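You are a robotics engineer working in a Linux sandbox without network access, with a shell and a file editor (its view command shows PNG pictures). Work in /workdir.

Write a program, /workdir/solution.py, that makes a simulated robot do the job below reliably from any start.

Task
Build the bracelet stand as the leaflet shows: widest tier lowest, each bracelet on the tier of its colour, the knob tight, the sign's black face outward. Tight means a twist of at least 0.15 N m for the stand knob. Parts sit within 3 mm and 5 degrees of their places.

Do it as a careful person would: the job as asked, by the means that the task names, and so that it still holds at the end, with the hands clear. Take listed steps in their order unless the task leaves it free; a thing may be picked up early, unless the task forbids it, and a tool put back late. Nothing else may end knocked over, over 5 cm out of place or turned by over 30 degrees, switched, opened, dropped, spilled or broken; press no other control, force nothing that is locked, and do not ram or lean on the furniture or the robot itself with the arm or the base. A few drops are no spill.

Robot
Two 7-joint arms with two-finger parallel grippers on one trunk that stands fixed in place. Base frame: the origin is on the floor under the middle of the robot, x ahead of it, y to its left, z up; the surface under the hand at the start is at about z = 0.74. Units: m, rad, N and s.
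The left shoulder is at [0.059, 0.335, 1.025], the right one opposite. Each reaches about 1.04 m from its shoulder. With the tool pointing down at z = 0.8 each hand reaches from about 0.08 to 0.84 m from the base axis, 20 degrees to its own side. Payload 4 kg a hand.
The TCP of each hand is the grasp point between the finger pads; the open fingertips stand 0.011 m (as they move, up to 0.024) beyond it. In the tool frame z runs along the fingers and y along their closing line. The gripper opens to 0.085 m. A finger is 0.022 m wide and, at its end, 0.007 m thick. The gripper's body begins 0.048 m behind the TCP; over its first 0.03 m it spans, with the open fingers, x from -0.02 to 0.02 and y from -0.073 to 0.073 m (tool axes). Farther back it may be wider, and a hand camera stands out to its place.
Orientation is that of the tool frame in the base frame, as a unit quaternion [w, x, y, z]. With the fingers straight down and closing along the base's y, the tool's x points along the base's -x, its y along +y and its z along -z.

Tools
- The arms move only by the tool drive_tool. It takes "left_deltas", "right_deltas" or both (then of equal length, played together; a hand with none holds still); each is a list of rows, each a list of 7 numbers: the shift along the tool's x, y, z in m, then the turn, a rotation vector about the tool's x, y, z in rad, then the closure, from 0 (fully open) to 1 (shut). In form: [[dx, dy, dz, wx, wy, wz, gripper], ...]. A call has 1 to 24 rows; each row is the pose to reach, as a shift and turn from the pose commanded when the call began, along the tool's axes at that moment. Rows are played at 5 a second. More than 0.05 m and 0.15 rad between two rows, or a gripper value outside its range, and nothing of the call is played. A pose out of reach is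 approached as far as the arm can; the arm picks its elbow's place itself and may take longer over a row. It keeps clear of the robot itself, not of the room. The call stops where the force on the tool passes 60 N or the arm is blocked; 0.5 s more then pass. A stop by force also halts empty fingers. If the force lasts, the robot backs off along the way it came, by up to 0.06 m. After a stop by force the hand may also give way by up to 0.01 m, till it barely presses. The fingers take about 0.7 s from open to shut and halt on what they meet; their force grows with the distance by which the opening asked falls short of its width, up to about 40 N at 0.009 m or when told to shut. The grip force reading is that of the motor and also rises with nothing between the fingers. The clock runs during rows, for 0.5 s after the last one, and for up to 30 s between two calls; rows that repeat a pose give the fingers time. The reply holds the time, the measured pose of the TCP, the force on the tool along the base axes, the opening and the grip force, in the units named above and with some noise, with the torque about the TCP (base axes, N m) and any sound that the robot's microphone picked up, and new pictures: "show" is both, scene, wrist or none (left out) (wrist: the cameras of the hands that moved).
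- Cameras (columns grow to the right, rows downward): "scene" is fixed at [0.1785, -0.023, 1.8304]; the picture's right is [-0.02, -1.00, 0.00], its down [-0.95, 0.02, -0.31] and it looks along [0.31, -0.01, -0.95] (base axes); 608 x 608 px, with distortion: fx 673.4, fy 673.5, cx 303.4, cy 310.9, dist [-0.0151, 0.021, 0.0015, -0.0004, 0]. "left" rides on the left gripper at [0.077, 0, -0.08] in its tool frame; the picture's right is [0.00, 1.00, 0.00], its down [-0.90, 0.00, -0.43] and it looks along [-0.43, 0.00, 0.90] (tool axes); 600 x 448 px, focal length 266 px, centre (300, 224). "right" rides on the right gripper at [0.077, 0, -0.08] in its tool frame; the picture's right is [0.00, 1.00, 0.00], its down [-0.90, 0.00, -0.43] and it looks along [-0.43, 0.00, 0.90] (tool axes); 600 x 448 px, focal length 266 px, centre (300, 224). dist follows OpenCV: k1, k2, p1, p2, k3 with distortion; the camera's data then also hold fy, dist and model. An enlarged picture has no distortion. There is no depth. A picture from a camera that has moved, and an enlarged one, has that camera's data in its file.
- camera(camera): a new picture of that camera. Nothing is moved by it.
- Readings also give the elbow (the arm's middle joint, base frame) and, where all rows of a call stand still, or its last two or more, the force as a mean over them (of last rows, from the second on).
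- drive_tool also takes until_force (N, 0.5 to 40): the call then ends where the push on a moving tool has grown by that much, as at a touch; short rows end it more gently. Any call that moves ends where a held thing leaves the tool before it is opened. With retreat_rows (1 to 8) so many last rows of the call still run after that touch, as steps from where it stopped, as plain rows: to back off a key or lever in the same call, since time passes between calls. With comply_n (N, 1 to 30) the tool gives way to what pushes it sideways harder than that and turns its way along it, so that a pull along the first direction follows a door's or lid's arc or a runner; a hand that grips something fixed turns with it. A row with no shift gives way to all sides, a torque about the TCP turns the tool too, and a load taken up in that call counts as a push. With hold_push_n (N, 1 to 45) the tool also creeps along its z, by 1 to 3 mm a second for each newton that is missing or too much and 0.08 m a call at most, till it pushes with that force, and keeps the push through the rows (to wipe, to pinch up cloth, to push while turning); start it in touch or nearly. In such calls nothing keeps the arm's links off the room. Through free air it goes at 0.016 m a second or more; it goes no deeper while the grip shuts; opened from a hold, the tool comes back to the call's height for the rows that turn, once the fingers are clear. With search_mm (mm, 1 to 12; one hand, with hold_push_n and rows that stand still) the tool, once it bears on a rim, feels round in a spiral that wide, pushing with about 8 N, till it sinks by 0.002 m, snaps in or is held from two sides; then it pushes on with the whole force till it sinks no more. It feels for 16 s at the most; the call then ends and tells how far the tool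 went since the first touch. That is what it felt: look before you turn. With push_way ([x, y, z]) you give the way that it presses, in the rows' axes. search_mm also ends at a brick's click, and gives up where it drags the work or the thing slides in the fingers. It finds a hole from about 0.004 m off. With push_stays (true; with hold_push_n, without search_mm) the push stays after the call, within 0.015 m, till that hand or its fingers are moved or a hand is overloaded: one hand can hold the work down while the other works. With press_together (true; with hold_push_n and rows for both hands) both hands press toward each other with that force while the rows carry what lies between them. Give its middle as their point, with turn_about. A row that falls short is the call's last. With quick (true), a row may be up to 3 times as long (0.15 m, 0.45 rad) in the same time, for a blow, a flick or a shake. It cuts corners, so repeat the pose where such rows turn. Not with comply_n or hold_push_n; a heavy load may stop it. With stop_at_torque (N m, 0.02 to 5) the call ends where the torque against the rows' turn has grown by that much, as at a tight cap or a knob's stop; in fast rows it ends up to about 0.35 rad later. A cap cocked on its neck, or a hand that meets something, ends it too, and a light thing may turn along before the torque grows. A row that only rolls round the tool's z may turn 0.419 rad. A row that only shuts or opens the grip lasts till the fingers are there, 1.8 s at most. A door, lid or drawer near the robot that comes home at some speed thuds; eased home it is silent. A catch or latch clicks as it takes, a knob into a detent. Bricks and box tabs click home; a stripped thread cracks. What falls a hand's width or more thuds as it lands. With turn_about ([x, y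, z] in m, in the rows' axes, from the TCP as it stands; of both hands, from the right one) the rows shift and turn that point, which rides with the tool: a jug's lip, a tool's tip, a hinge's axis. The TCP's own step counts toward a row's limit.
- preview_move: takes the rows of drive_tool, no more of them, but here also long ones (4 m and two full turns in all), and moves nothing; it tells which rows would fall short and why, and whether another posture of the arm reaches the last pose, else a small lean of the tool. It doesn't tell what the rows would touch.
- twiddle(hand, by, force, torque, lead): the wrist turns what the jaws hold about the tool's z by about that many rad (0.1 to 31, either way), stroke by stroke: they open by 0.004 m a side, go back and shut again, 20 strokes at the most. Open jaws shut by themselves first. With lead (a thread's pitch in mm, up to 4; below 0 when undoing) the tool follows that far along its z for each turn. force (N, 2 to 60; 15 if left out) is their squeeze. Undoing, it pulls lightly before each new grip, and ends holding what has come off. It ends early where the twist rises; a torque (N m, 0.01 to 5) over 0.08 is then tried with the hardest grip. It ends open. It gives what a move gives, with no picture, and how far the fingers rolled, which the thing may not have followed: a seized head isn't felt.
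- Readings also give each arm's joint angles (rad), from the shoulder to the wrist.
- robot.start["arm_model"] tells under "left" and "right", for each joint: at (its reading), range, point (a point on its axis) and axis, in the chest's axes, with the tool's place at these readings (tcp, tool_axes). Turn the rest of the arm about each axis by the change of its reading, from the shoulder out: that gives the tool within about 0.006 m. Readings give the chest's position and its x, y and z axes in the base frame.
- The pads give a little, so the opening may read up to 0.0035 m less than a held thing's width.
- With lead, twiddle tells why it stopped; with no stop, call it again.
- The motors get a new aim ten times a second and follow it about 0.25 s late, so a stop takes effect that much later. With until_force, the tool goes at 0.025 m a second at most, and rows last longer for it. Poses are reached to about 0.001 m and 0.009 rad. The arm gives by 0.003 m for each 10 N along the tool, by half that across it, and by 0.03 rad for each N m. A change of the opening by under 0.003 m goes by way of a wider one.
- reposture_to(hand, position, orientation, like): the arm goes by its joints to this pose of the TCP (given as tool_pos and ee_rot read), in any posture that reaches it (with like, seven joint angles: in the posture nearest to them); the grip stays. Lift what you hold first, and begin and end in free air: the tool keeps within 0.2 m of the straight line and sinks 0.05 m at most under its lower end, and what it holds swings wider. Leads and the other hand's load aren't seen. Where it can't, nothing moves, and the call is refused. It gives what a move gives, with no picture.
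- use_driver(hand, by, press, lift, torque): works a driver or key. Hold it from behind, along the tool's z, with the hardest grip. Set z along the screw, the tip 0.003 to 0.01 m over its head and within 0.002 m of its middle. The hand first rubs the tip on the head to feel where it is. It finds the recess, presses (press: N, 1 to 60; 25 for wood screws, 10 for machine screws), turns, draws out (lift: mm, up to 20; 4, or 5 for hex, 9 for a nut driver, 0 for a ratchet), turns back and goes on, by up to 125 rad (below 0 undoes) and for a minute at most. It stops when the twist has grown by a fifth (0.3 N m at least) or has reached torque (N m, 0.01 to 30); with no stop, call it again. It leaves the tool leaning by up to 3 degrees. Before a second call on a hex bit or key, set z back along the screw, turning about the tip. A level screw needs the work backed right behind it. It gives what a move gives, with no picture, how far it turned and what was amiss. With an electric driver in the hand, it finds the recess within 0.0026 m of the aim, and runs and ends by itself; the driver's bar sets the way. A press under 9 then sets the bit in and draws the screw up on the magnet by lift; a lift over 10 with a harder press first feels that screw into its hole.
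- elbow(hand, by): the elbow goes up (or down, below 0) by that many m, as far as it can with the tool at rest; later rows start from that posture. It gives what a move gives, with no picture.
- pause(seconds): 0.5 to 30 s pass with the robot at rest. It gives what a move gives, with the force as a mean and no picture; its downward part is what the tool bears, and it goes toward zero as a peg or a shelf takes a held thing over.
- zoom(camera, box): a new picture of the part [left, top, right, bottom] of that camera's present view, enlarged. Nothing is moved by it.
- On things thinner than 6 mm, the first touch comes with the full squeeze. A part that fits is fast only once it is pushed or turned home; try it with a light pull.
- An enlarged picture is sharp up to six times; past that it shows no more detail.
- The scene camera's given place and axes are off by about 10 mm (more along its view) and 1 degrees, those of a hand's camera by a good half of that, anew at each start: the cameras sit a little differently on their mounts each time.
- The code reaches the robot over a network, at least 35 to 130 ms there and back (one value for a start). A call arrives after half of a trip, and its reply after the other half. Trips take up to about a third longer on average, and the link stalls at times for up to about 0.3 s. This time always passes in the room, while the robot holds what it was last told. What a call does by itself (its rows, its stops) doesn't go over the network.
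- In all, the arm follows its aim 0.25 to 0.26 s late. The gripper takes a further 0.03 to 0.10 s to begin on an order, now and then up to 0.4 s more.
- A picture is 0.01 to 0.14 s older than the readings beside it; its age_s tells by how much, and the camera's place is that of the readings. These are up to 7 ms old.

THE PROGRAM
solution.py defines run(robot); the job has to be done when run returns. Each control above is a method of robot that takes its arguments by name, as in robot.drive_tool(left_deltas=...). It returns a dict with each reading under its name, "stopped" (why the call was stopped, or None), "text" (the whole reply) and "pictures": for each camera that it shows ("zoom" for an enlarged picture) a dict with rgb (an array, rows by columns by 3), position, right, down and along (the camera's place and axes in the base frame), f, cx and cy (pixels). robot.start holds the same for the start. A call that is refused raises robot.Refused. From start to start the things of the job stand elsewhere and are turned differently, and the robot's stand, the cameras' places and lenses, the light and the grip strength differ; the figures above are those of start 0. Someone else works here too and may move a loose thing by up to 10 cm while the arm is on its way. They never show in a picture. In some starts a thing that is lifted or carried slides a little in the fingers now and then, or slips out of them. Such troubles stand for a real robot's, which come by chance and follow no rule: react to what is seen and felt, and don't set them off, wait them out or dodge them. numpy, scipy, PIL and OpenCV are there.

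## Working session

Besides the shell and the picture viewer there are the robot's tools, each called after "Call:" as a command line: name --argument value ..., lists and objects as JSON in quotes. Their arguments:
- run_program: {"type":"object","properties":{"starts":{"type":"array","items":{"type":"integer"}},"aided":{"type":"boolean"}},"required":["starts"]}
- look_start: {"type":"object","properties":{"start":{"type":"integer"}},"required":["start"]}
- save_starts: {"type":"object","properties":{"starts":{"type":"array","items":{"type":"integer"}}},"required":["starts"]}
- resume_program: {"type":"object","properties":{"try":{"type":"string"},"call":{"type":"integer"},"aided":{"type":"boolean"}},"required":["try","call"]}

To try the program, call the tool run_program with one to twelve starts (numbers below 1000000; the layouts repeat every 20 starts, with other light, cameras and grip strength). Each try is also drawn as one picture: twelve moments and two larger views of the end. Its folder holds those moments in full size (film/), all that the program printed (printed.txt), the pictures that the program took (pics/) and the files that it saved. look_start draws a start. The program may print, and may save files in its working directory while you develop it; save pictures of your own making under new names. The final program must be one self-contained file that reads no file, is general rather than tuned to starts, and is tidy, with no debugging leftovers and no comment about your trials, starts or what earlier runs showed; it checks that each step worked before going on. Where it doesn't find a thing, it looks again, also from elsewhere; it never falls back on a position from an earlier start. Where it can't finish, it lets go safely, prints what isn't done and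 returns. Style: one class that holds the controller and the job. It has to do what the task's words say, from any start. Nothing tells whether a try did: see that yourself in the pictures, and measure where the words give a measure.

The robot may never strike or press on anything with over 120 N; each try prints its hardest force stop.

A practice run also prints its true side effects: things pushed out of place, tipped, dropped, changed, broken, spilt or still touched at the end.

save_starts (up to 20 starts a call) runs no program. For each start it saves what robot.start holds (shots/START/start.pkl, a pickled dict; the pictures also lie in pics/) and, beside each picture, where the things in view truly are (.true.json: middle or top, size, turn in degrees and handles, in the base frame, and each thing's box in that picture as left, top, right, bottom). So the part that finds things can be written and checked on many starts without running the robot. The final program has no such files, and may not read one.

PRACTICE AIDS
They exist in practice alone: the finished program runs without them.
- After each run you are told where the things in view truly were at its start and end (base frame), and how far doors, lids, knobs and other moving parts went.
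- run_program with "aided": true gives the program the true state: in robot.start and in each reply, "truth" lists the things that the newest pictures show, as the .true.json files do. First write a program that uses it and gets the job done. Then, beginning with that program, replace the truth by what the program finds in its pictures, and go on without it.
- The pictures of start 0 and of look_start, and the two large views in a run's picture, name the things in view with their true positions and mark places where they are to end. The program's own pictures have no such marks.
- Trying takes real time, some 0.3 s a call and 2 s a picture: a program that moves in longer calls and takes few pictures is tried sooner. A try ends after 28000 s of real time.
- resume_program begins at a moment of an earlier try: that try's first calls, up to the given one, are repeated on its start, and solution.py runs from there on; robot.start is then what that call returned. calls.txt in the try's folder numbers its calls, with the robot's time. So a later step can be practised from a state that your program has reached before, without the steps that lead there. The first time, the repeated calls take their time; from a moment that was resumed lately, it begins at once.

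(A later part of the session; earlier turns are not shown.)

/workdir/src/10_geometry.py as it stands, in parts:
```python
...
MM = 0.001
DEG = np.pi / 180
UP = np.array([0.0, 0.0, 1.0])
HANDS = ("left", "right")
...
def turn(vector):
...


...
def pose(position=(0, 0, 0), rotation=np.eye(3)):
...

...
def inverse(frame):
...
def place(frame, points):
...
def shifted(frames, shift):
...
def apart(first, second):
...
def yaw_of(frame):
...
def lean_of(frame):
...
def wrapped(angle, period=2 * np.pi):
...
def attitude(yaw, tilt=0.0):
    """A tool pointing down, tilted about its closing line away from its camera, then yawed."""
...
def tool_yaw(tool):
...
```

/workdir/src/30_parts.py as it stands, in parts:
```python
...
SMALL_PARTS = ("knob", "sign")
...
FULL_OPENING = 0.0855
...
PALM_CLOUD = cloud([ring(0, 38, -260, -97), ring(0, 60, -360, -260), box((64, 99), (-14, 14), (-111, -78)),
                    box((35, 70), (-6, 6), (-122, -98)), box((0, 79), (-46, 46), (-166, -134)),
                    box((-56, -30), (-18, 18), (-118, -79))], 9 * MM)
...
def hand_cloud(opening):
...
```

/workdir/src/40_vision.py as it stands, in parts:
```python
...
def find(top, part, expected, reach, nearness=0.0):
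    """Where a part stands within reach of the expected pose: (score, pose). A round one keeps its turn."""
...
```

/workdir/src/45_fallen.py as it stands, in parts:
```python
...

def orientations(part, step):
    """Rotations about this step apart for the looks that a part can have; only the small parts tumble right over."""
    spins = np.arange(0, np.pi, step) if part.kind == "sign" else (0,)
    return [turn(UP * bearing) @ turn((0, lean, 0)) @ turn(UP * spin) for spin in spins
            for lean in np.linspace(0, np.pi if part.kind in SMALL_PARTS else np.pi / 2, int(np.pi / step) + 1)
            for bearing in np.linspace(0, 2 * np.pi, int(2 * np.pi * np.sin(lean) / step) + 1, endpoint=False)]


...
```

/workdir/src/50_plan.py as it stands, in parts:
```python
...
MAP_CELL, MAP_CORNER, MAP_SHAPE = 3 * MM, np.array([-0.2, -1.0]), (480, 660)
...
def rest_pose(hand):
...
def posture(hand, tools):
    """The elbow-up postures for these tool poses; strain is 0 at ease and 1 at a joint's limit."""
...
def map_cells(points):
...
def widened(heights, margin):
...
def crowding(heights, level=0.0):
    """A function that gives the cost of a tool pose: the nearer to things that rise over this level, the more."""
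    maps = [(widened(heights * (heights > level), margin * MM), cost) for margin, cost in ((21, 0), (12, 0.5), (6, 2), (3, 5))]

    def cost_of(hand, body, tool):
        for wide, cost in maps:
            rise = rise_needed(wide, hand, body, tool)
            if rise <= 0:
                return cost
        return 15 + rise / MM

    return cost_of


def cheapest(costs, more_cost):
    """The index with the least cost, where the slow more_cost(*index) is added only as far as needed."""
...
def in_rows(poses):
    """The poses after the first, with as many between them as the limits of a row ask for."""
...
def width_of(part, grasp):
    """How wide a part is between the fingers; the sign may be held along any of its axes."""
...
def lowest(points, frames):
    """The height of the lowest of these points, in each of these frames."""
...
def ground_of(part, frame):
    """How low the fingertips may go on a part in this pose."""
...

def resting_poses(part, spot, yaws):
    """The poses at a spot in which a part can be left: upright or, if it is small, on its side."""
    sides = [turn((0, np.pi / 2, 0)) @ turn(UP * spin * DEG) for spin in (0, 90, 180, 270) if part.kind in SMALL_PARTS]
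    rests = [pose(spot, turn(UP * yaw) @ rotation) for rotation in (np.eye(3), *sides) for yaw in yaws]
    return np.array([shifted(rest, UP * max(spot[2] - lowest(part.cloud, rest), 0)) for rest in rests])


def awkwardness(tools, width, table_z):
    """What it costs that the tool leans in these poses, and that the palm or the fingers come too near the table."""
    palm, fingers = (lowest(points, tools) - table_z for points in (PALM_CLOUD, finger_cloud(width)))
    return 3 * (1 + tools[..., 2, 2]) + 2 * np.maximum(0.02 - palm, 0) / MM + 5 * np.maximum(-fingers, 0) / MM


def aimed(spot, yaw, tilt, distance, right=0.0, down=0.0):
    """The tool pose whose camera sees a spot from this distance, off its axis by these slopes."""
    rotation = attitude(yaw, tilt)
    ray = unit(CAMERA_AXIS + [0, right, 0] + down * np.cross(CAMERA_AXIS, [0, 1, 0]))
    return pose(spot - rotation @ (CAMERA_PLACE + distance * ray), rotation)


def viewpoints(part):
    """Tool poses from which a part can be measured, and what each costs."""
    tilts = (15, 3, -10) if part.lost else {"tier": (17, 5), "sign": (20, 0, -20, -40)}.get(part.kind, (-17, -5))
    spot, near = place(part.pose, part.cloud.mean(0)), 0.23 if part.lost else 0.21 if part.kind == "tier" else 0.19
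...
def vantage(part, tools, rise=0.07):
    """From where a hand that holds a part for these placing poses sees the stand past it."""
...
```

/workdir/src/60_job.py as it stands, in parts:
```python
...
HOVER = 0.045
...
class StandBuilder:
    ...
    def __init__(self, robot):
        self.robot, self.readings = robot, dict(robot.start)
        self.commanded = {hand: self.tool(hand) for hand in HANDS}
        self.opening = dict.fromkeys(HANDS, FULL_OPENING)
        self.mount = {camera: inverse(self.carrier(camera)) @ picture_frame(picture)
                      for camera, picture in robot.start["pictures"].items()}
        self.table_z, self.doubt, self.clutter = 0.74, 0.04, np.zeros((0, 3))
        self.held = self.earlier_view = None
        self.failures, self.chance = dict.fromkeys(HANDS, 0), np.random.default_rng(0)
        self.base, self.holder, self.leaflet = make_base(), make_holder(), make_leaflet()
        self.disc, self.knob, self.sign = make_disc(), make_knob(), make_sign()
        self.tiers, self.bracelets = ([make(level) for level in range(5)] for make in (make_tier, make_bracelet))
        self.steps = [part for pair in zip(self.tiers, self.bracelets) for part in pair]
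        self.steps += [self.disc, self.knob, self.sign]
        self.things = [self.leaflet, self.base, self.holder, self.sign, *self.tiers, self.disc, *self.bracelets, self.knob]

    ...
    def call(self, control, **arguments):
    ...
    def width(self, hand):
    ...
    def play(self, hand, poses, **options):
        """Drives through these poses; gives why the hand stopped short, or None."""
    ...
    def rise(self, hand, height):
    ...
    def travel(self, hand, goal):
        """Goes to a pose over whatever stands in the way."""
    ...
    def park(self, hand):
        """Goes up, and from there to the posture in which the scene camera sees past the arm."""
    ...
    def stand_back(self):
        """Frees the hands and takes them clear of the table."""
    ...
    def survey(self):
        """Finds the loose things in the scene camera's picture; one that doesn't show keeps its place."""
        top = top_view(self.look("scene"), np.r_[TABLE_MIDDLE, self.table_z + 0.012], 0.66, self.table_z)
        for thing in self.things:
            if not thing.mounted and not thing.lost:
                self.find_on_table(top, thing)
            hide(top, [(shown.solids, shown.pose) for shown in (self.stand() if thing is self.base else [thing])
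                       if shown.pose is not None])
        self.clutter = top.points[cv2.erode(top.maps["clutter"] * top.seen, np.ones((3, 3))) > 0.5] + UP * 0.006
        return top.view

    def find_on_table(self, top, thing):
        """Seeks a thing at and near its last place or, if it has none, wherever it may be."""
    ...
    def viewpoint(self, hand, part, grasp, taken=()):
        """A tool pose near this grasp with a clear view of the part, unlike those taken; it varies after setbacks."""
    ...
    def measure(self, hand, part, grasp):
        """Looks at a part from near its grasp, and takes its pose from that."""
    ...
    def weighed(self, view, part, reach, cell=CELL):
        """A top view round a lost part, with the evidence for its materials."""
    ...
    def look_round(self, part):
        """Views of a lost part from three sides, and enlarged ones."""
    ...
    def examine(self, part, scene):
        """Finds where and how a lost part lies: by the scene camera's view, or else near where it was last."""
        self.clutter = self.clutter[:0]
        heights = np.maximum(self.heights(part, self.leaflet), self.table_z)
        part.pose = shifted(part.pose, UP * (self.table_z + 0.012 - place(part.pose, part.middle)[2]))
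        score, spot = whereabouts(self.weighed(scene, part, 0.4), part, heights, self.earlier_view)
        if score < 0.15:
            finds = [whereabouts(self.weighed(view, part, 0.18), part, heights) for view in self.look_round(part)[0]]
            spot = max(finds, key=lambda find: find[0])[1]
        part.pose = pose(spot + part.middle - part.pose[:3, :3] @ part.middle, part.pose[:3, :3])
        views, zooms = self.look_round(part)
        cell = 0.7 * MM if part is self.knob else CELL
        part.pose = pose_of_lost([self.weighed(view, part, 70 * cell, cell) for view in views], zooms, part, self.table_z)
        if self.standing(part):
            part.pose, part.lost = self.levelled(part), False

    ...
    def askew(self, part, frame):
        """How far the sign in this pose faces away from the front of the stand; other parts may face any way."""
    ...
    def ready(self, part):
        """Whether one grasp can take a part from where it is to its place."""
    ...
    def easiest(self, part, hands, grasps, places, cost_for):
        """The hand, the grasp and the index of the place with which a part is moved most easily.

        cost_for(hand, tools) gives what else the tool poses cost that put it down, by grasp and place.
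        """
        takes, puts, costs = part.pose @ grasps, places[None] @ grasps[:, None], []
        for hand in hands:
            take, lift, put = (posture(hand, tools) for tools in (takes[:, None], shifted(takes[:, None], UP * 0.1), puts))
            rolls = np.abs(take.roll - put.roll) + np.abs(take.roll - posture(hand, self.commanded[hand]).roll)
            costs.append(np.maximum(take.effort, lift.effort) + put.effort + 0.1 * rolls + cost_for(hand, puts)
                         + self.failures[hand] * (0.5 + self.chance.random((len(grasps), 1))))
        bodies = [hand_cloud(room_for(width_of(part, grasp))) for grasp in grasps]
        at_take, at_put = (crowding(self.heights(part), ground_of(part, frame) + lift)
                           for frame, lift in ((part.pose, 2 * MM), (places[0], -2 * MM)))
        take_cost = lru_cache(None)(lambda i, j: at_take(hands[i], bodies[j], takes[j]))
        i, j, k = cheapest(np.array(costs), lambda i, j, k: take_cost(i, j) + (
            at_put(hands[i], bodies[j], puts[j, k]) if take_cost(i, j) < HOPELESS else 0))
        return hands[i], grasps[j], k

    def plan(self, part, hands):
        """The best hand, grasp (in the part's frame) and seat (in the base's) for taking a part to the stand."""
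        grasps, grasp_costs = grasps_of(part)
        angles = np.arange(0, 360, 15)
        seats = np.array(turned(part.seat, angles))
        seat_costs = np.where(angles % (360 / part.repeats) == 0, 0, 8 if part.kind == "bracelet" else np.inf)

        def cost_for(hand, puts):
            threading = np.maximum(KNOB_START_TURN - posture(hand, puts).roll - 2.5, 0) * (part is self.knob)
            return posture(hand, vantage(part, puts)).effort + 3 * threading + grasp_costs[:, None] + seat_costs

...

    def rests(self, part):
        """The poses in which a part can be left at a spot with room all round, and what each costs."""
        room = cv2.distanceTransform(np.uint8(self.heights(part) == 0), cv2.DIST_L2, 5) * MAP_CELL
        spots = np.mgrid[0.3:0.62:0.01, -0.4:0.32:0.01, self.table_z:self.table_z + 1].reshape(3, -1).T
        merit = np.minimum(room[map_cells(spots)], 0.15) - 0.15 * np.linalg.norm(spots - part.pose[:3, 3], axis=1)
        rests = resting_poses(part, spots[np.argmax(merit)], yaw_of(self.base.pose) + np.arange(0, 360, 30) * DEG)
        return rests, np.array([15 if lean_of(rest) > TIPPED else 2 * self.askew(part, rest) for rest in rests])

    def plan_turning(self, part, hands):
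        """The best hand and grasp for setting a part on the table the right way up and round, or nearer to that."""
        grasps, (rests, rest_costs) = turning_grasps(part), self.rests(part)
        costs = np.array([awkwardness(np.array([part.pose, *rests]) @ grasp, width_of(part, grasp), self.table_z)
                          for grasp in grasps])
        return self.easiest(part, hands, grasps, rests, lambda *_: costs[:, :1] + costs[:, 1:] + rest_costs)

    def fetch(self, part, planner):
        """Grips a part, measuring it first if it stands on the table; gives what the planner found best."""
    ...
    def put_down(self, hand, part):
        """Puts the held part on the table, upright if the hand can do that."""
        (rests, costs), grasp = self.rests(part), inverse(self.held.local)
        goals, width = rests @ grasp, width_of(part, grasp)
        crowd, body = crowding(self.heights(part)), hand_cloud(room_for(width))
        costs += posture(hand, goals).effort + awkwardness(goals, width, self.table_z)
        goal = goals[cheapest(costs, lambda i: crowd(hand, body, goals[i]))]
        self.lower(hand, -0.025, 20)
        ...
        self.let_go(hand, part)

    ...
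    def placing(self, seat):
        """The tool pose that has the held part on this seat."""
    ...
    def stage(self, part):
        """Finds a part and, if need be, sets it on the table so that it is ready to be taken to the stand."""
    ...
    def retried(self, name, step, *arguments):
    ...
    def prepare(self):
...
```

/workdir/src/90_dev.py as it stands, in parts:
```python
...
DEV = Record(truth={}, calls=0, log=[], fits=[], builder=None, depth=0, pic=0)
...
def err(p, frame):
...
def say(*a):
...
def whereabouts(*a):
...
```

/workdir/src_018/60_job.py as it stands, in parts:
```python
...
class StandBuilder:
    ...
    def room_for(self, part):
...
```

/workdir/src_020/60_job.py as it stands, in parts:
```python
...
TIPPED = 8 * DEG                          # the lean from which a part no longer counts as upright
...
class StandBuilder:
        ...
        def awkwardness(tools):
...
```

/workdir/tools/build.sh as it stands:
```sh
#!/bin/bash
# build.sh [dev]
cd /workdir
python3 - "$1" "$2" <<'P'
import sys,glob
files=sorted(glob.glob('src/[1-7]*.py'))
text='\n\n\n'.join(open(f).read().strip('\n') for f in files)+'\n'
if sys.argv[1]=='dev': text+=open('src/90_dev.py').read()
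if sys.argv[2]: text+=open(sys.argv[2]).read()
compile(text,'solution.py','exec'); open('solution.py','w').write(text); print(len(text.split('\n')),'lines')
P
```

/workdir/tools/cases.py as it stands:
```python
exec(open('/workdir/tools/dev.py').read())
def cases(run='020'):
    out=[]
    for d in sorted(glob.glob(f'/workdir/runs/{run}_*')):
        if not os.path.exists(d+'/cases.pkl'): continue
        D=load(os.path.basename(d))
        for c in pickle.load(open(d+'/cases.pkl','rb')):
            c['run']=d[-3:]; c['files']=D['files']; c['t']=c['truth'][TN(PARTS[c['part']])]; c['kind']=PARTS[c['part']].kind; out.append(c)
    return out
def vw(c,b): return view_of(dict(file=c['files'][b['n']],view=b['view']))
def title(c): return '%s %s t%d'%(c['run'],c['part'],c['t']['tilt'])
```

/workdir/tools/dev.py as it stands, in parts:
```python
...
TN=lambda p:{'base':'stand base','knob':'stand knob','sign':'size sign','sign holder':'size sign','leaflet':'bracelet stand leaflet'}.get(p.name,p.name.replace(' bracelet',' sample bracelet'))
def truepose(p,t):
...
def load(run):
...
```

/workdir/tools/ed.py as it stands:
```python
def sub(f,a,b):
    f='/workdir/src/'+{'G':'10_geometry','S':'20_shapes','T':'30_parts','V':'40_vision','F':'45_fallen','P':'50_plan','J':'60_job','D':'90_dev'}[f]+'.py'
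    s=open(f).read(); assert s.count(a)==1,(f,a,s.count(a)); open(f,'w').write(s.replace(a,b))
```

```bash
cd /workdir && python3 - <<'E'
exec(open('/workdir/tools/ed.py').read())
s=open('/workdir/src/60_job.py').read(); a=s.index('        self.clutter = self.clutter[:0]'); b=s.index('        views, zooms = self.look_round(part)\n        cell')
sub('J',s[a:b],'''        clutter, self.clutter = self.clutter, self.clutter[:0]
        heights, last = np.maximum(self.heights(part, self.leaflet), self.table_z), place(part.pose, part.middle)
        part.pose = centred(part, np.r_[last[:2], heights[map_cells(last)]])
        score, spot = whereabouts(self.weighed(scene, part, 0.4), part, heights, self.earlier_view)
        if score < 0.15:
            finds = [whereabouts(self.weighed(view, part, 0.18), part, heights) for view in self.look_round(part)[0]]
            spot = max(finds, key=lambda find: find[0])[1]
        part.pose, self.clutter = centred(part, spot), clutter[np.linalg.norm(clutter - spot, axis=1) > 0.09]
''')
sub('F','''def orientations(''','''def centred(part, spot):
    """A part's pose, moved so that its middle is as high over a spot as when it stands on it."""
    return shifted(part.pose, spot + part.middle - place(part.pose, part.middle))


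def orientations(''')
s=open('/workdir/src/60_job.py').read(); a=s.index('        takes, puts, costs = part.pose @ grasps'); b=s.index('    def plan(self')
sub('J',s[a:b],'''        takes, puts, costs = part.pose @ grasps, places[None] @ grasps[:, None], []
        bodies = [hand_cloud(room_for(width_of(part, grasp))) for grasp in grasps]
        at_take, at_put = (crowding(self.heights(part), ground_of(part, frame) + (2 * MM if lean_of(frame) > TIPPED else -2 * MM))
                           for frame in (part.pose, places[0]))
        for hand in hands:
            take, lift, put = (posture(hand, tools) for tools in (takes[:, None], shifted(takes[:, None], UP * 0.1), puts))
            rolls = np.abs(take.roll - put.roll) + np.abs(take.roll - posture(hand, self.commanded[hand]).roll)
            crowded = [[at_take(hand, body, tool) + self.failures[hand] * self.chance.uniform(0.5, 1.5)]
                       for body, tool in zip(bodies, takes)]
            costs.append(np.maximum(take.effort, lift.effort) + put.effort + 0.1 * rolls + crowded + cost_for(hand, puts))
        i, j, k = cheapest(np.array(costs), lambda i, j, k: at_put(hands[i], bodies[j], puts[j, k]))
        return hands[i], grasps[j], k

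''')
sub('J','''            if not thing.mounted and not thing.lost:
                self.find_on_table(top, thing)
''','''            if thing.lost:
                continue
            if not thing.mounted:
                self.find_on_table(top, thing)
''')
E
cat > tools/plancheck.py <<'E'
exec(open('/workdir/tools/dev.py').read())
import sys
class Fake:
    def __init__(s,i): s.start=pickle.load(open(f'/workdir/shots/{i}/start.pkl','rb'))
def truth(i):
    T={}
    for c in ('scene','left','right'):
        for t in json.load(open(f'/workdir/shots/{i}/pics/000_{c}.true.json'))['things']: T[t['name']]=t
    return T
class B(StandBuilder):
    def move(s,h,*p):
        rows=np.array(in_rows([s.commanded[h],*p])); e=posture(h,rows).effort
        s.worst=max(s.worst,e.max()); s.legs.append('%.1f'%e.max()); s.commanded[h]=p[-1]
        if s.held: s.held.part.pose=p[-1]@s.held.local
    def lower(s,h,d,*a): s.move(h,shifted(s.commanded[h],-UP*min(d,0.025)))
    def let_go(s,h,p): s.held=None
def yl(T): return 'y%.0f l%.0f%s'%(np.degrees(tool_yaw(T)),180-np.degrees(lean_of(T)),'v' if T[2,0]<-0.05 else '')
def setup(i):
    b=B(Fake(i)); T=truth(i); b.doubt=0
    for t in b.things:
        if TN(t) in T: t.pose=truepose(t,T[TN(t)])
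    return b
def reset(b):
    b.worst=0; b.legs=[]
    for h in HANDS: b.commanded[h]=rest_pose(h); b.opening[h]=FULL_OPENING
def turning(b,p):
    reset(b); t0=time.time()
    h,g,k=b.plan_turning(p,HANDS); t0=time.time()-t0; w=width_of(p,g); take=p.pose@g
    ct=crowding(b.heights(p),ground_of(p,p.pose)+2*MM)(h,hand_cloud(room_for(w)),take)
    b.opening[h]=room_for(w); b.travel(h,shifted(take,UP*HOVER)); b.move(h,take)
    b.held=Record(part=p,local=inverse(g),width=w,hand=h); b.put_down(h,p); put=b.commanded[h]
    return 'TURN %s take %s put %s w%.0f crowd %.1f awk %.1f %.1f legs %s yaw rel %.0f lean %.0f (%.1fs)'%(h,yl(take),yl(put),w*1e3,ct,awkwardness(take,w,b.table_z),awkwardness(put,w,b.table_z),' '.join(b.legs),np.degrees(wrapped(yaw_of(p.pose)-yaw_of(b.base.pose))),np.degrees(lean_of(p.pose)),t0)
if __name__=='__main__':
  for i in map(int,sys.argv[1].split(',')) if len(sys.argv)>1 and sys.argv[1] else range(20):
    b=setup(i)
    if b.base.pose is None: print(i,'no base'); continue
    out=[]
    for p in b.steps:
        if p.pose is not None and (len(sys.argv)<3 or p.kind in sys.argv[2]):
            for _ in range(3):
                if not b.ready(p): out.append(turning(b,p))
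            reset(b); t0=time.time()
            h,g,seat=b.plan(p,HANDS); t0=time.time()-t0
            v=b.viewpoint(h,p,p.pose@g); b.travel(h,v)
            _,g,seat=b.plan(p,[h]); b.opening[h]=room_for(width_of(p,g)); take=p.pose@g
            b.travel(h,shifted(take,UP*HOVER)); b.move(h,take)
            ct=crowding(b.heights(p),p.pose[2,3]+p.floor-2*MM)(h,hand_cloud(b.opening[h]),take)
            cv=crowding(b.heights())(h,hand_cloud(FULL_OPENING),v)
            b.held=Record(part=p,local=inverse(g)); b.rise(h,0.03)
            b.travel(h,vantage(p,b.placing(seat))); b.move(h,b.placing(seat))
            cp=crowding(b.heights(p),(b.base.pose@seat)[2,3]+p.floor-2*MM)(h,hand_cloud(b.opening[h]),b.placing(seat))
            b.held=None
            if b.worst>0.8 or max(ct,cv,cp)>0.6 or t0>3 or p is b.sign or abs(yaw_of(seat))>0.01 and p.kind=='bracelet':
                out.append('%s %s %s seat %.0f legs %s crowd v%s t%s p%s view %s %.1fs'%(p.name,h,yl(take),np.degrees(yaw_of(seat)),' '.join(b.legs),cv,ct,cp,yl(v),t0))
        p.pose=b.base.pose@p.seat; p.mounted=True
    print(i,'\n   '.join(out),flush=True)
E
cat > /tmp/turn.py <<'E'
__name__='x'
exec(open('/workdir/tools/plancheck.py').read())
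exec(open('/workdir/tools/cases.py').read().split('\n',1)[1])
for c in cases():
    fn='/tmp/f_%s_%s.pkl'%(c['run'],c['part'])
    if c['kind'] not in sys.argv[1] or not os.path.exists(fn): continue
    b=setup(int(c['run'])%20); b.table_z=c['table_z']; P={t.name:t for t in b.things}; p=P[c['part']]
    for n,T in c['poses'].items(): P[n].pose=T
    if c['kind'] in('knob','sign'):
        for q in b.steps[:b.steps.index(p)]: q.pose=b.base.pose@q.seat
    p.pose=pickle.load(open(fn,'rb')); p.lost=True; out=[]
    try:
        for _ in range(4):
            if not b.ready(p): out.append(turning(b,p))
    except RuntimeError as e: out.append(str(e))
    print(title(c).ljust(22),'r%.0f'%(np.linalg.norm((pickle.load(open(fn,'rb'))-b.base.pose)[:2,3])*1e3),'\n                           '.join(out),flush=True)
E
(python3 tools/plancheck.py "0,4,6,11,17" > /tmp/o1.txt 2>&1 &); python3 /tmp/turn.py knob,sign; cat /tmp/o1.txt
```

```text
200 knob t180          r103 TURN right take y-180 l40v put y-90 l50 w28 crowd 2.0 awk 0.7 1.1 legs 33.5 27.0 27.0 34.2 0.0 yaw rel 90 lean 90 (3.0s)
                           TURN right take y-90 l40v put y-90 l50 w28 crowd 0.0 awk 0.7 1.1 legs 0.0 0.0 0.0 0.0 0.0 yaw rel 90 lean 0 (0.4s)
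200 sign t102          r175 TURN left take y174 l15v put y-120 l3 w70 crowd 0.0 awk 0.1 12.1 legs 0.6 0.4 0.4 0.5 0.0 yaw rel 60 lean 90 (0.5s)
                           TURN left take y60 l50 put y30 l40v w70 crowd 0.0 awk 1.1 0.7 legs 0.0 0.0 0.0 0.0 0.0 yaw rel 30 lean 0 (0.6s)
201 knob t0            r236 
201 sign t58           r112 TURN left take y178 l25v put y-126 l7 w70 crowd 5.0 awk 0.3 28.2 legs 23.2 0.7 0.7 24.2 0.0 yaw rel 60 lean 90 (0.8s)
                           TURN left take y-126 l50 put y174 l40v w70 crowd 0.0 awk 1.1 0.7 legs 0.6 0.2 0.1 0.2 0.0 yaw rel 0 lean 0 (0.5s)
202 knob t180          r122 TURN right take y0 l40v put y-36 l51 w28 crowd 25.0 awk 0.7 1.1 legs 0.0 0.0 0.0 0.0 0.0 yaw rel -30 lean 90 (3.1s)
                           TURN right take y-36 l10 put y-6 l10 w28 crowd 0.0 awk 0.0 0.0 legs 0.0 0.0 0.0 0.0 0.0 yaw rel -0 lean 90 (0.5s)
                           TURN left take y-6 l0 put y144 l0 w28 crowd 0.0 awk 0.0 0.0 legs 0.0 0.0 0.0 0.0 0.0 yaw rel 150 lean 90 (0.4s)
                           TURN right take y-36 l50 put y-156 l40v w28 crowd 0.0 awk 1.1 0.7 legs 0.0 0.0 0.0 0.2 0.0 yaw rel 30 lean 0 (0.5s)
202 sign t90           r96 TURN right take y-85 l55 put y-96 l35v w5 crowd 0.5 awk 1.3 0.5 legs 0.0 0.0 0.0 0.1 0.0 yaw rel 0 lean 0 (1.1s)
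203 knob t0            r156 
203 sign t91           r156 TURN right take y-85 l40 put y-6 l37v w52 crowd 0.5 awk 0.7 0.6 legs 0.0 0.0 0.0 1.0 0.0 yaw rel 0 lean 90 (0.6s)
                           TURN left take y84 l55 put y84 l35v w5 crowd 0.0 awk 1.3 0.5 legs 0.0 0.0 0.0 0.0 0.0 yaw rel 0 lean 0 (0.7s)
205 knob t154          r152 TURN right take y177 l11v put y-90 l53 w28 crowd 0.0 awk 0.1 1.2 legs 0.0 0.0 0.0 0.0 0.0 yaw rel 90 lean 90 (0.9s)
                           TURN right take y-90 l40v put y-90 l50 w28 crowd 2.0 awk 0.7 1.1 legs 0.0 0.0 0.0 0.0 0.0 yaw rel 90 lean 0 (0.7s)
205 sign t90           r118 TURN right take y-180 l15v put y120 l12v w70 crowd 2.0 awk 1.5 0.1 legs 1.2 0.7 0.7 25.0 0.0 yaw rel -60 lean 90 (0.9s)
                           TURN right take y-60 l30v put y-90 l60 w70 crowd 5.0 awk 0.4 1.5 legs 0.0 0.0 0.0 0.0 0.0 yaw rel -90 lean 0 (0.7s)
                           TURN right take y180 l0 put y-90 l0 w5 crowd 0.0 awk 0.0 0.0 legs 0.0 0.0 0.0 0.0 0.0 yaw rel 0 lean 0 (0.5s)
207 knob t0            r108 
207 sign t75           r170 TURN left take y-14 l20v put y30 l55 w70 crowd 0.5 awk 1.4 1.3 legs 0.0 0.0 0.0 0.1 0.0 yaw rel 30 lean 0 (0.7s)
208 knob t0            r55 no hand can get at it
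208 sign t0            r158 
209 knob t84           r143 TURN right take y-10 l30 put y-90 l22 w28 crowd 2.0 awk 0.4 0.2 legs 0.5 0.5 0.5 0.5 0.0 yaw rel 90 lean 90 (0.6s)
                           TURN right take y-90 l0 put y180 l0 w28 crowd 0.0 awk 0.0 0.0 legs 0.0 0.0 0.0 0.0 0.0 yaw rel 0 lean 90 (0.4s)
                           TURN right take y180 l0 put y180 l0 w28 crowd 0.0 awk 0.0 0.0 legs 0.0 0.0 0.0 0.0 0.0 yaw rel 0 lean 90 (0.5s)
                           TURN right take y180 l0 put y180 l0 w28 crowd 0.0 awk 0.0 0.0 legs 0.0 0.0 0.0 0.0 0.0 yaw rel 0 lean 90 (0.4s)
209 sign t90           r209 TURN left take y87 l55 put y90 l35v w5 crowd 0.0 awk 1.3 0.5 legs 0.0 0.0 0.0 0.0 0.0 yaw rel 0 lean 0 (0.8s)
210 knob t0            r101 TURN left take y45 l20v put y45 l19v w28 crowd 0.0 awk 0.2 0.2 legs 0.0 0.0 0.0 0.0 0.0 yaw rel 0 lean 0 (2.6s)
210 sign t72           r200 TURN left take y179 l50 put y-180 l22v w70 crowd 0.0 awk 1.1 0.2 legs 0.3 0.0 0.0 0.2 0.1 yaw rel 0 lean 0 (0.7s)
211 knob t0            r107 
211 sign t180          r175 TURN left take y91 l45 put y30 l45v w5 crowd 0.0 awk 0.9 0.9 legs 0.0 0.0 0.0 0.0 0.0 yaw rel -60 lean 90 (0.7s)
                           TURN left take y30 l55 put y120 l35v w5 crowd 0.0 awk 1.3 0.5 legs 0.0 0.0 0.0 0.0 0.0 yaw rel 30 lean 0 (0.8s)
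213 knob t0            r83 TURN left take y15 l20v put y39 l20v w28 crowd 0.5 awk 0.2 0.2 legs 0.0 0.0 0.0 0.0 0.0 yaw rel 30 lean 0 (3.3s)
213 sign t0            r149 
214 knob t0            r98 TURN right take y-15 l20v put y129 l19v w28 crowd 0.0 awk 0.2 0.2 legs 0.0 0.0 0.0 0.0 0.0 yaw rel 150 lean 0 (2.7s)
214 sign t0            r142 
0 sign right y-90 l65 seat 0 legs 0.0 0.8 0.0 0.0 0.0 0.0 crowd v0 t0 p2 view y-30 l20v 0.2s
4 TURN left take y0 l5v put y180 l5v w70 crowd 0.0 awk 0.0 0.0 legs 0.0 0.0 0.0 0.0 0.0 yaw rel 0 lean 0 (0.7s)
   sign left y90 l55 seat 0 legs 0.0 0.0 0.0 0.0 0.0 0.0 crowd v0 t0 p2 view y120 l20v 0.3s
```

```bash
cd /workdir && python3 - <<'E'
exec(open('/workdir/tools/ed.py').read())
s=open('/workdir/src/50_plan.py').read(); a=s.index('def resting_poses'); b=s.index('def aimed')
sub('P',s[a:b],'''def resting_poses(part, spot, yaws):
    """The poses at a spot in which a part can be left: upright or, if it is small, also on its sides or its top."""
    ways = ((0, 0), (90, 0), (90, 90), (90, 180), (90, 270), (180, 0)) if part.kind in SMALL_PARTS else ((0, 0),)
    rests = [pose(spot, turn(UP * yaw) @ turn((0, lean * DEG, 0)) @ turn(UP * spin * DEG)) for lean, spin in ways for yaw in yaws]
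    return np.array([shifted(rest, UP * max(spot[2] - lowest(part.cloud, rest), 0)) for rest in rests])


def righting_cost(rest, crowd):
    """What it will cost to set a part upright that is left in this pose."""
    top = rest[:3, 2]
    if abs(top[2]) > 0.5:
        return 0 if top[2] > 0 else 16
    bearing, body = np.arctan2(top[1], top[0]), hand_cloud(FULL_OPENING)
    tools = [pose(rest[:3, 3] + UP * 0.02, attitude(bearing + yaw * DEG, tilt * DEG)) for yaw, tilt in ((0, -50), (180, 40))]
    return 8 + min(posture(hand, tool).effort + crowd(hand, body, tool) for hand in HANDS for tool in tools)


def awkwardness(tools, table_z):
    """What it costs that the tool leans in these poses, and that the palm comes near the table."""
    return 3 * (1 + tools[..., 2, 2]) + 2 * np.maximum(table_z + 0.02 - lowest(PALM_CLOUD, tools), 0) / MM


''')
sub('P','return 15 + rise / MM','return 25 + rise / MM')
sub('J','''        room = cv2.distanceTransform(np.uint8(self.heights(part) == 0), cv2.DIST_L2, 5) * MAP_CELL
''','''        heights = self.heights(part)
        room, crowd = cv2.distanceTransform(np.uint8(heights == 0), cv2.DIST_L2, 5) * MAP_CELL, crowding(heights)
''')
sub('J','''[15 if lean_of(rest) > TIPPED else 2 * self.askew(part, rest) for rest in rests]''','''[righting_cost(rest, crowd) or 2 * self.askew(part, rest) for rest in rests]''')
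sub('J','''        costs = np.array([awkwardness(np.array([part.pose, *rests]) @ grasp, width_of(part, grasp), self.table_z)
                          for grasp in grasps])
''','''        costs = np.array([awkwardness(np.array([part.pose, *rests]) @ grasp, self.table_z) for grasp in grasps])
''')
sub('J','''        goals, width = rests @ grasp, width_of(part, grasp)
        crowd, body = crowding(self.heights(part)), hand_cloud(room_for(width))
        costs += posture(hand, goals).effort + awkwardness(goals, width, self.table_z)
''','''        goals, crowd, body = rests @ grasp, crowding(self.heights(part)), hand_cloud(room_for(width_of(part, grasp)))
        costs += posture(hand, goals).effort + awkwardness(goals, self.table_z)
''')
E
sed -i 's/awkwardness(take,w,b.table_z),awkwardness(put,w,b.table_z)/awkwardness(take,b.table_z),awkwardness(put,b.table_z)/' tools/plancheck.py
cat /tmp/o1.txt; (python3 /tmp/turn.py tier,disc,bracelet > /tmp/o1.txt 2>&1 &) ; python3 /tmp/turn.py knob,sign | cut -c1-150
```

```text
0 sign right y-90 l65 seat 0 legs 0.0 0.8 0.0 0.0 0.0 0.0 crowd v0 t0 p2 view y-30 l20v 0.2s
4 TURN left take y0 l5v put y180 l5v w70 crowd 0.0 awk 0.0 0.0 legs 0.0 0.0 0.0 0.0 0.0 yaw rel 0 lean 0 (0.7s)
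   sign left y90 l55 seat 0 legs 0.0 0.0 0.0 0.0 0.0 0.0 crowd v0 t0 p2 view y120 l20v 0.3s
6 purple tier right y-96 l12 seat 90 legs 0.0 0.9 0.0 0.0 0.0 0.0 crowd v0 t0 p0 view y120 l17v 0.8s
   TURN left take y90 l5v put y-86 l5v w5 crowd 0.0 awk 0.0 0.0 legs 0.0 0.0 0.0 0.0 0.0 yaw rel 0 lean 0 (0.4s)
   sign right y-86 l60 seat 0 legs 0.8 0.8 0.0 0.0 0.0 0.0 crowd v0 t0.5 p2 view y135 l20v 0.1s
200 knob t180          r103 TURN right take y150 l40v put y-104 l56 w28 crowd 0.5 awk 0.7 1.3 legs 1.8 1.7 1.7 1.7 0.1 yaw rel 90 lean 90 (5.7s)
                           TURN right take y-90 l40v put y-90 l50 w28 crowd 0.0 awk 0.7 1.1 legs 0.0 0.0 0.0 0.0 0.0 yaw rel 90 lean 0 (1.2s)
200 sign t102          r175 TURN left take y174 l5v put y30 l7 w70 crowd 0.0 awk 0.0 0.0 legs 0.0 0.0 0.0 0.0 0.0 yaw rel -150 lean 90 (1.2s)
                           TURN right take y-150 l50 put y0 l40v w70 crowd 0.0 awk 1.1 0.7 legs 0.0 0.0 0.0 0.0 0.0 yaw rel 0 lean 0 (2.2s)
201 knob t0            r236 
201 sign t58           r112 TURN left take y178 l15v put y84 l17 w70 crowd 5.0 awk 0.1 0.1 legs 0.3 0.0 0.0 0.4 0.0 yaw rel -90 lean 90 (1.4s)
                           TURN left take y84 l50 put y174 l40v w70 crowd 0.0 awk 1.1 0.7 legs 0.0 0.0 0.0 0.2 0.0 yaw rel 0 lean 0 (1.7s)
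202 knob t180          r122 TURN right take y0 l40v put y-66 l51 w28 crowd 35.0 awk 0.7 1.1 legs 0.0 0.0 0.0 0.0 0.0 yaw rel -60 lean 90 (5.5s)
                           TURN right take y-66 l40v put y-66 l50 w28 crowd 0.0 awk 0.7 1.1 legs 0.0 0.0 0.0 0.1 0.0 yaw rel -60 lean 0 (1.3s)
202 sign t90           r96 TURN right take y-85 l55 put y-96 l35v w5 crowd 0.5 awk 1.3 0.5 legs 0.0 0.0 0.0 0.1 0.0 yaw rel 0 lean 0 (2.2s)
203 knob t0            r156 
203 sign t91           r156 TURN left take y96 l10 put y174 l3v w52 crowd 0.5 awk 0.0 0.0 legs 0.0 0.0 0.0 0.0 0.0 yaw rel 90 lean 90 (1.0s)
                           TURN left take y-96 l35v put y174 l55 w70 crowd 0.0 awk 0.5 1.3 legs 0.0 0.0 0.0 0.5 0.4 yaw rel 0 lean 0 (1.4s)
205 knob t154          r152 TURN right take y153 l22v put y108 l51 w28 crowd 0.0 awk 0.2 1.1 legs 0.0 0.0 0.0 0.1 0.0 yaw rel -60 lean 90 (2.5s)
                           TURN right take y120 l40v put y-90 l50 w28 crowd 0.0 awk 0.7 1.1 legs 0.4 0.1 0.1 0.2 0.0 yaw rel 90 lean 0 (1.2s)
205 sign t90           r118 TURN right take y-180 l15v put y150 l12v w70 crowd 2.0 awk 0.1 0.1 legs 1.2 0.7 0.7 25.0 0.0 yaw rel -30 lean 90 (1.6s)
                           TURN right take y150 l50 put y120 l40v w70 crowd 0.0 awk 1.1 0.7 legs 0.6 0.0 0.0 0.2 0.0 yaw rel -60 lean 0 (1.1s)
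207 knob t0            r108 
207 sign t75           r170 TURN left take y-14 l20v put y30 l55 w70 crowd 0.5 awk 0.2 1.3 legs 0.0 0.0 0.0 0.1 0.0 yaw rel 30 lean 0 (0.9s)
208 knob t0            r55 no hand can get at it
208 sign t0            r158 
209 knob t84           r143 TURN right take y-10 l30 put y-120 l22 w28 crowd 2.0 awk 0.4 0.2 legs 0.5 0.5 0.5 0.5 0.0 yaw rel 60 lean 90 (1.2s)
                           TURN right take y-120 l40v put y-90 l50 w28 crowd 0.0 awk 0.7 1.1 legs 0.0 0.0 0.0 0.0 0.0 yaw rel 90 lean 0 (1.0s)
209 sign t90           r209 TURN left take y87 l55 put y90 l35v w5 crowd 0.0 awk 1.3 0.5 legs 0.0 0.0 0.0 0.0 0.0 yaw rel 0 lean 0 (1.5s)
210 knob t0            r101 TURN left take y45 l20v put y45 l19v w28 crowd 0.0 awk 0.2 0.2 legs 0.0 0.0 0.0 0.0 0.0 yaw rel 0 lean 0 (4.1s)
210 sign t72           r200 TURN left take y179 l50 put y-180 l22v w70 crowd 0.0 awk 1.1 0.2 legs 0.3 0.0 0.0 0.2 0.1 yaw rel 0 lean 0 (1.2s)
211 knob t0            r107 
211 sign t180          r175 TURN left take y91 l45 put y180 l45v w5 crowd 0.0 awk 0.9 0.9 legs 0.0 0.0 0.0 0.0 0.0 yaw rel 90 lean 90 (1.6s)
                           TURN right take y-0 l45v put y-60 l45 w5 crowd 0.0 awk 0.9 0.9 legs 0.0 0.0 0.0 0.0 0.0 yaw rel 30 lean 0 (1.4s)
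213 knob t0            r83 TURN left take y15 l20v put y39 l20v w28 crowd 0.5 awk 0.2 0.2 legs 0.0 0.0 0.0 0.0 0.0 yaw rel 30 lean 0 (4.7s)
213 sign t0            r149 
214 knob t0            r98 TURN right take y-15 l20v put y129 l19v w28 crowd 0.0 awk 0.2 0.2 legs 0.0 0.0 0.0 0.0 0.0 yaw rel 150 lean 0 (3.2s)
214 sign t0            r142 
```

```bash
cd /workdir && python3 - <<'E'
exec(open('/workdir/tools/ed.py').read())
sub('P','''    maps = [(widened(heights * (heights > level), margin * MM), cost) for margin, cost in ((21, 0), (12, 0.5), (6, 2), (3, 5))]
''','''    maps = [(widened(heights * (heights > level), margin * MM), cost)
            for margin, cost in ((21, 0), (12, 0.5), (6, 2), (3, 5), (0, 10))]
''')
E
cut -c1-150 /tmp/o1.txt
```

```text
200 teal tier t14      r357 TURN right take y-50 l7 put y160 l12v w45 crowd 0.5 awk 0.0 0.1 legs 0.0 0.0 0.0 0.0 0.0 yaw rel -150 lean 0 (0.9s)
200 pink bracelet t44  r153 TURN left take y94 l26v put y80 l12 w72 crowd 32.6 awk 0.3 0.1 legs 0.0 0.0 0.0 0.0 0.0 yaw rel -150 lean 0 (0.6s)
200 top disc t20       r116 TURN left take y50 l10 put y170 l12v w34 crowd 0.5 awk 0.0 0.1 legs 0.0 0.0 0.0 0.0 0.0 yaw rel -150 lean 0 (0.8s)
200 white tier t3      r88 TURN left take y20 l3 put y-130 l0 w36 crowd 0.0 awk 0.0 0.0 legs 0.0 0.0 0.0 0.0 0.0 yaw rel -150 lean 0 (1.1s)
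200 purple tier t30    r203 TURN left11 yellow bracelet left y-12 l12v seat 0 legs 0.0 0.8 0.1 0.1 0.2 0.0 crowd v0 t0 p0.5 view y60 l17 0.4s
  201 yellow tier t50    r326 TURN left take y116 l27v put y-156 l24 w42 crowd 0.0 awk 0.17 sign left y90 l50 seat 0 legs 0.4 1.0 0.0 0.0 0.0 0.0 crow
right take y-10 l1 put y-106 l0 w81 crowd 0.0 awk 0.0 -0.0 legs 0.0 0.0 0.0 0.0 0.0 yaw rel 30 lean 0 (1.8s)
201 top disc t0        r108 TURN right take y-110 l5 put y-86 l0 w34 crowd 0.5 awk 0.0 -0.0 legs 0.0 0.0 0.0 0.0 0.0 yaw rel 30 lean 0 (2.3s)
201 pink tier t13      r280 TURN right take y-140 l3 put y-116 l12v w39 crowd 0.0 awk 0.0 0.1 legs 0.0 0.0 0.0 0.0 0.0 yaw rel 30 lean 0 (0.9s)
202 pink tier t31      r112 TURN right take y-7 l8 put y164 l24v w39 crowd 0.5 awk 0.0 0.3 legs 0.0 0.0 0.0 0.0 0.0 yaw rel 150 lean 0 (0.8s)
202 purple bracelet t13 r158 TURN left take y34 l2 put y54 l12v w81 crowd 0.5 awk 0.0 0.1 legs 0.0 0.0 0.0 0.0 0.0 yaw rel -150 lean 0 (1.2s)
202 top disc t10       r65 TURN left take y5 l9v put y-26 l24v w34 crowd 5.0 awk 0.0 0.3 legs 0.0 0.0 0.0 0.0 0.0 yaw rel 30 lean 0 (0.8s)
202 white tier t0      r220 TURN right take y10 l12 put y4 l12 w36 crowd 0.0 awk 0.1 0.1 legs 0.0 0.0 0.0 0.2 0.2 yaw rel 0 lean 0 (1.1s)
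202 yellow tier t7     r127 TURN left take y-0 l7 put y24 l0 w42 crowd 0.0 awk 0.0 -0.0 legs 0.0 0.0 0.0 0.0 0.0 yaw rel 30 lean 0 (1.4s)
203 purple tier t11    r158 TURN right take y-10 l14v put y14 l24v w49 crowd 0.5 awk 0.1 0.3 legs 0.1 0.0 0.0 0.1 0.0 yaw rel 30 lean 0 (1.9s)
203 white bracelet t37 r147 TURN right take y-29 l19v put y-176 l24 w69 crowd 0.5 awk 0.2 0.3 legs 0.0 0.0 0.0 0.0 0.0 yaw rel -120 lean 0 (0.5s)
203 top disc t0        r70 TURN left take y10 l0 put y34 l0 w34 crowd 0.0 awk 0.0 -0.0 legs 0.0 0.0 0.0 0.0 0.0 yaw rel 30 lean 0 (1.1s)
203 teal tier t11      r194 TURN left take y60 l11 put y84 l0 w45 crowd 0.0 awk 0.1 -0.0 legs 0.0 0.0 0.0 0.0 0.0 yaw rel 30 lean 0 (0.8s)
203 pink tier t0       r197 
205 white tier t126    r245 no hand can get at it
205 yellow bracelet t21 r240 TURN right take y-132 l15v put y-0 l12 w75 crowd 0.5 awk 0.1 0.1 legs 0.0 0.0 0.0 0.0 0.1 yaw rel -30 lean 0 (1.0s)
205 top disc t30       r241 TURN left take y-11 l17v put y20 l12 w34 crowd 2.0 awk 0.1 0.1 legs 0.0 0.0 0.0 0.0 0.0 yaw rel -150 lean 0 (0.4s)
205 purple tier t14    r255 TURN left take y41 l26v put y130 l12v w49 crowd 0.0 awk 0.3 0.1 legs 0.0 0.0 0.0 0.0 0.0 yaw rel 90 lean 0 (0.8s)
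207 white tier t92     r32 no hand can get at it
207 top disc t7        r102 TURN left take y50 l7 put y100 l0 w34 crowd 0.0 awk 0.0 0.0 legs 0.0 0.0 0.0 0.0 0.0 yaw rel 0 lean 0 (1.0s)
207 purple tier t0     r171 TURN left take y0 l0 put y-150 l0 w49 crowd 2.0 awk 0.0 -0.0 legs 0.1 0.1 0.1 0.1 0.0 yaw rel -150 lean 0 (1.7s)
207 pink tier t23      r167 TURN right take y172 l9 put y-130 l24 w39 crowd 0.5 awk 0.0 0.3 legs 0.0 0.0 0.0 0.0 0.0 yaw rel 60 lean 0 (0.5s)
208 white tier t22     r101 TURN right take y-151 l13v put y-150 l12 w36 crowd 2.0 awk 0.1 0.1 legs 0.0 0.0 0.0 0.0 0.0 yaw rel 0 lean 0 (0.7s)
208 teal bracelet t42  r87 TURN right take y-37 l21 put y140 l24v w78 crowd 5.0 awk 0.2 0.3 legs 0.0 0.0 0.0 0.7 0.0 yaw rel -60 lean 0 (0.6s)
208 top disc t0        r99 TURN right take y-10 l12v put y20 l12v w34 crowd 0.0 awk 0.1 0.1 legs 0.0 0.0 0.0 0.0 0.0 yaw rel 30 lean 0 (0.7s)
208 pink tier t12      r83 TURN right take y-90 l24v put y150 l12v w39 crowd 0.0 awk 0.3 0.1 legs 0.0 0.0 0.0 0.3 0.4 yaw rel -120 lean 0 (0.8s)
208 yellow tier t145   r232 no hand can get at it
209 purple tier t29    r177 TURN right take y-26 l18v put y-150 l12 w49 crowd 0.0 awk 0.1 0.1 legs 0.0 0.0 0.0 0.0 0.0 yaw rel 0 lean 0 (0.4s)
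209 teal bracelet t15  r87 TURN right take y-86 l3 put y170 l12 w78 crowd 2.0 awk 0.0 0.1 legs 0.0 0.0 0.0 0.0 0.0 yaw rel -150 lean 0 (0.7s)
209 top disc t22       r423 TURN right take y-78 l11 put y170 l12v w34 crowd 0.5 awk 0.1 0.1 legs 0.0 0.0 0.0 0.0 0.0 yaw rel -150 lean 0 (0.6s)
210 white tier t28     r327 TURN left take y39 l17 put y60 l12v w36 crowd 0.0 awk 0.1 0.1 legs 0.0 0.0 0.0 0.0 0.0 yaw rel 0 lean 0 (0.4s)
210 pink bracelet t32  r210 TURN left take y106 l19 put y30 l12v w72 crowd 0.5 awk 0.2 0.1 legs 0.0 0.0 0.0 0.0 0.0 yaw rel -150 lean 0 (0.6s)
210 top disc t35       r139 TURN right take y-74 l23 put y-150 l12v w34 crowd 2.0 awk 0.2 0.1 legs 0.0 0.0 0.0 0.0 0.0 yaw rel -150 lean 0 (0.7s)
210 purple tier t19    r227 TURN left take y40 l7v put y130 l24v w49 crowd 0.5 awk 0.0 0.3 legs 0.0 0.0 0.0 0.0 0.0 yaw rel 90 lean 0 (0.6s)
211 top disc t14       r332 TURN right take y169 l3 put y170 l12 w34 crowd 0.5 awk 0.0 0.1 legs 0.0 0.0 0.0 0.0 0.0 yaw rel 0 lean 0 (0.9s)
213 white bracelet t0  r222 
214 pink bracelet t15  r194 TURN left take y26 l10v put y24 l24v w72 crowd 0.5 awk 0.0 0.3 legs 0.0 0.0 0.0 0.0 0.0 yaw rel -120 lean 0 (0.8s)
214 top disc t34       r190 TURN right take y-48 l8 put y14 l24v w34 crowd 30.9 awk 0.0 0.3 legs 0.5 0.3 0.3 0.7 0.2 yaw rel 30 lean 0 (0.9s)
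```

```bash
cd /workdir && cat > exp/drops2.py <<'E'
def drop(b,hand,part,rng):
    b.lower(hand,-0.025,20); here=part.pose[:3,3].copy()
    others=[t for t in b.things if t.pose is not None and t is not part and t.kind not in('leaflet',) and t.pose[0,3]<0.66 and apart(t.pose,part.pose)<0.3]
    goal=b.commanded[hand]
    if part.kind in('knob','sign') or not others:
        spot=here+(b.base.pose[:3,3]-here)*rng.uniform(0,0.5); spot[2]=b.table_z+rng.uniform(0.07,0.16)
        if part.kind=='knob': goal=goal@pose(rotation=turn((0,rng.uniform(0.25,0.6)*rng.choice([-1,1]),0)))
    else:
        o=others[rng.integers(len(others))]; a=rng.uniform(0,6.28)
        spot=o.pose[:3,3]+np.array([np.cos(a),np.sin(a),0])*(rng.uniform(0.04,0.08)+0.03*(o is b.base)); spot[2]=b.table_z+rng.uniform(0.08,0.14)
    b.travel(hand,shifted(goal,spot-here))
    b.held=None; b.opening[hand]=min(b.width(hand)+0.012,FULL_OPENING); part.lost=True
    b.play(hand,[shifted(b.commanded[hand],rng.normal(0,0.005,3)*i) for i in (1,2,3)])
def experiment(b):
    b.prepare(); b.survey(); rng=np.random.default_rng(int(abs(b.base.pose[0,3]*1e4+b.base.pose[1,3]*1e3)))
    k=rng.permutation(5); real=b.handle
    def handle(part):
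        hand,grasp,seat=b.plan(part,HANDS); b.measure(hand,part,part.pose@grasp)
        t=DEV.truth[TN(part)]; say('#### recovered',part.name,'setbacks',part.setbacks,'tilt',t['tilt'],t['foot_top_z'],err(part,part.pose))
    b.handle=handle
    for part in (b.sign,b.knob,b.bracelets[k[1]],b.tiers[k[0]],b.sign,b.knob):
        if part.lost or part.pose is None: continue
        try:
            b.stand_back(); part.setbacks=0; b.stage(part); say('==== drop',part.name)
            hand,grasp,seat=b.fetch(part,b.plan); drop(b,hand,part,rng); part.setbacks=1; b.failures[hand]=1
            b.park(hand); b.call('camera',camera='scene'); t=DEV.truth[TN(part)]
            say('#### fell',part.name,'at',t['centre'],'tilt',t['tilt'],'yaw',t['yaw'],t['foot_top_z'])
            if t['centre'][2]>0.7: b.retried(part.name,b.mount_part,part)
        except RuntimeError as e: say('!! exp',e)
    b.stand_back()
DEV_ATTEMPTS,DEV_STATES=4,True
E
tools/build.sh dev exp/drops2.py
```

```text
1972 lines
```

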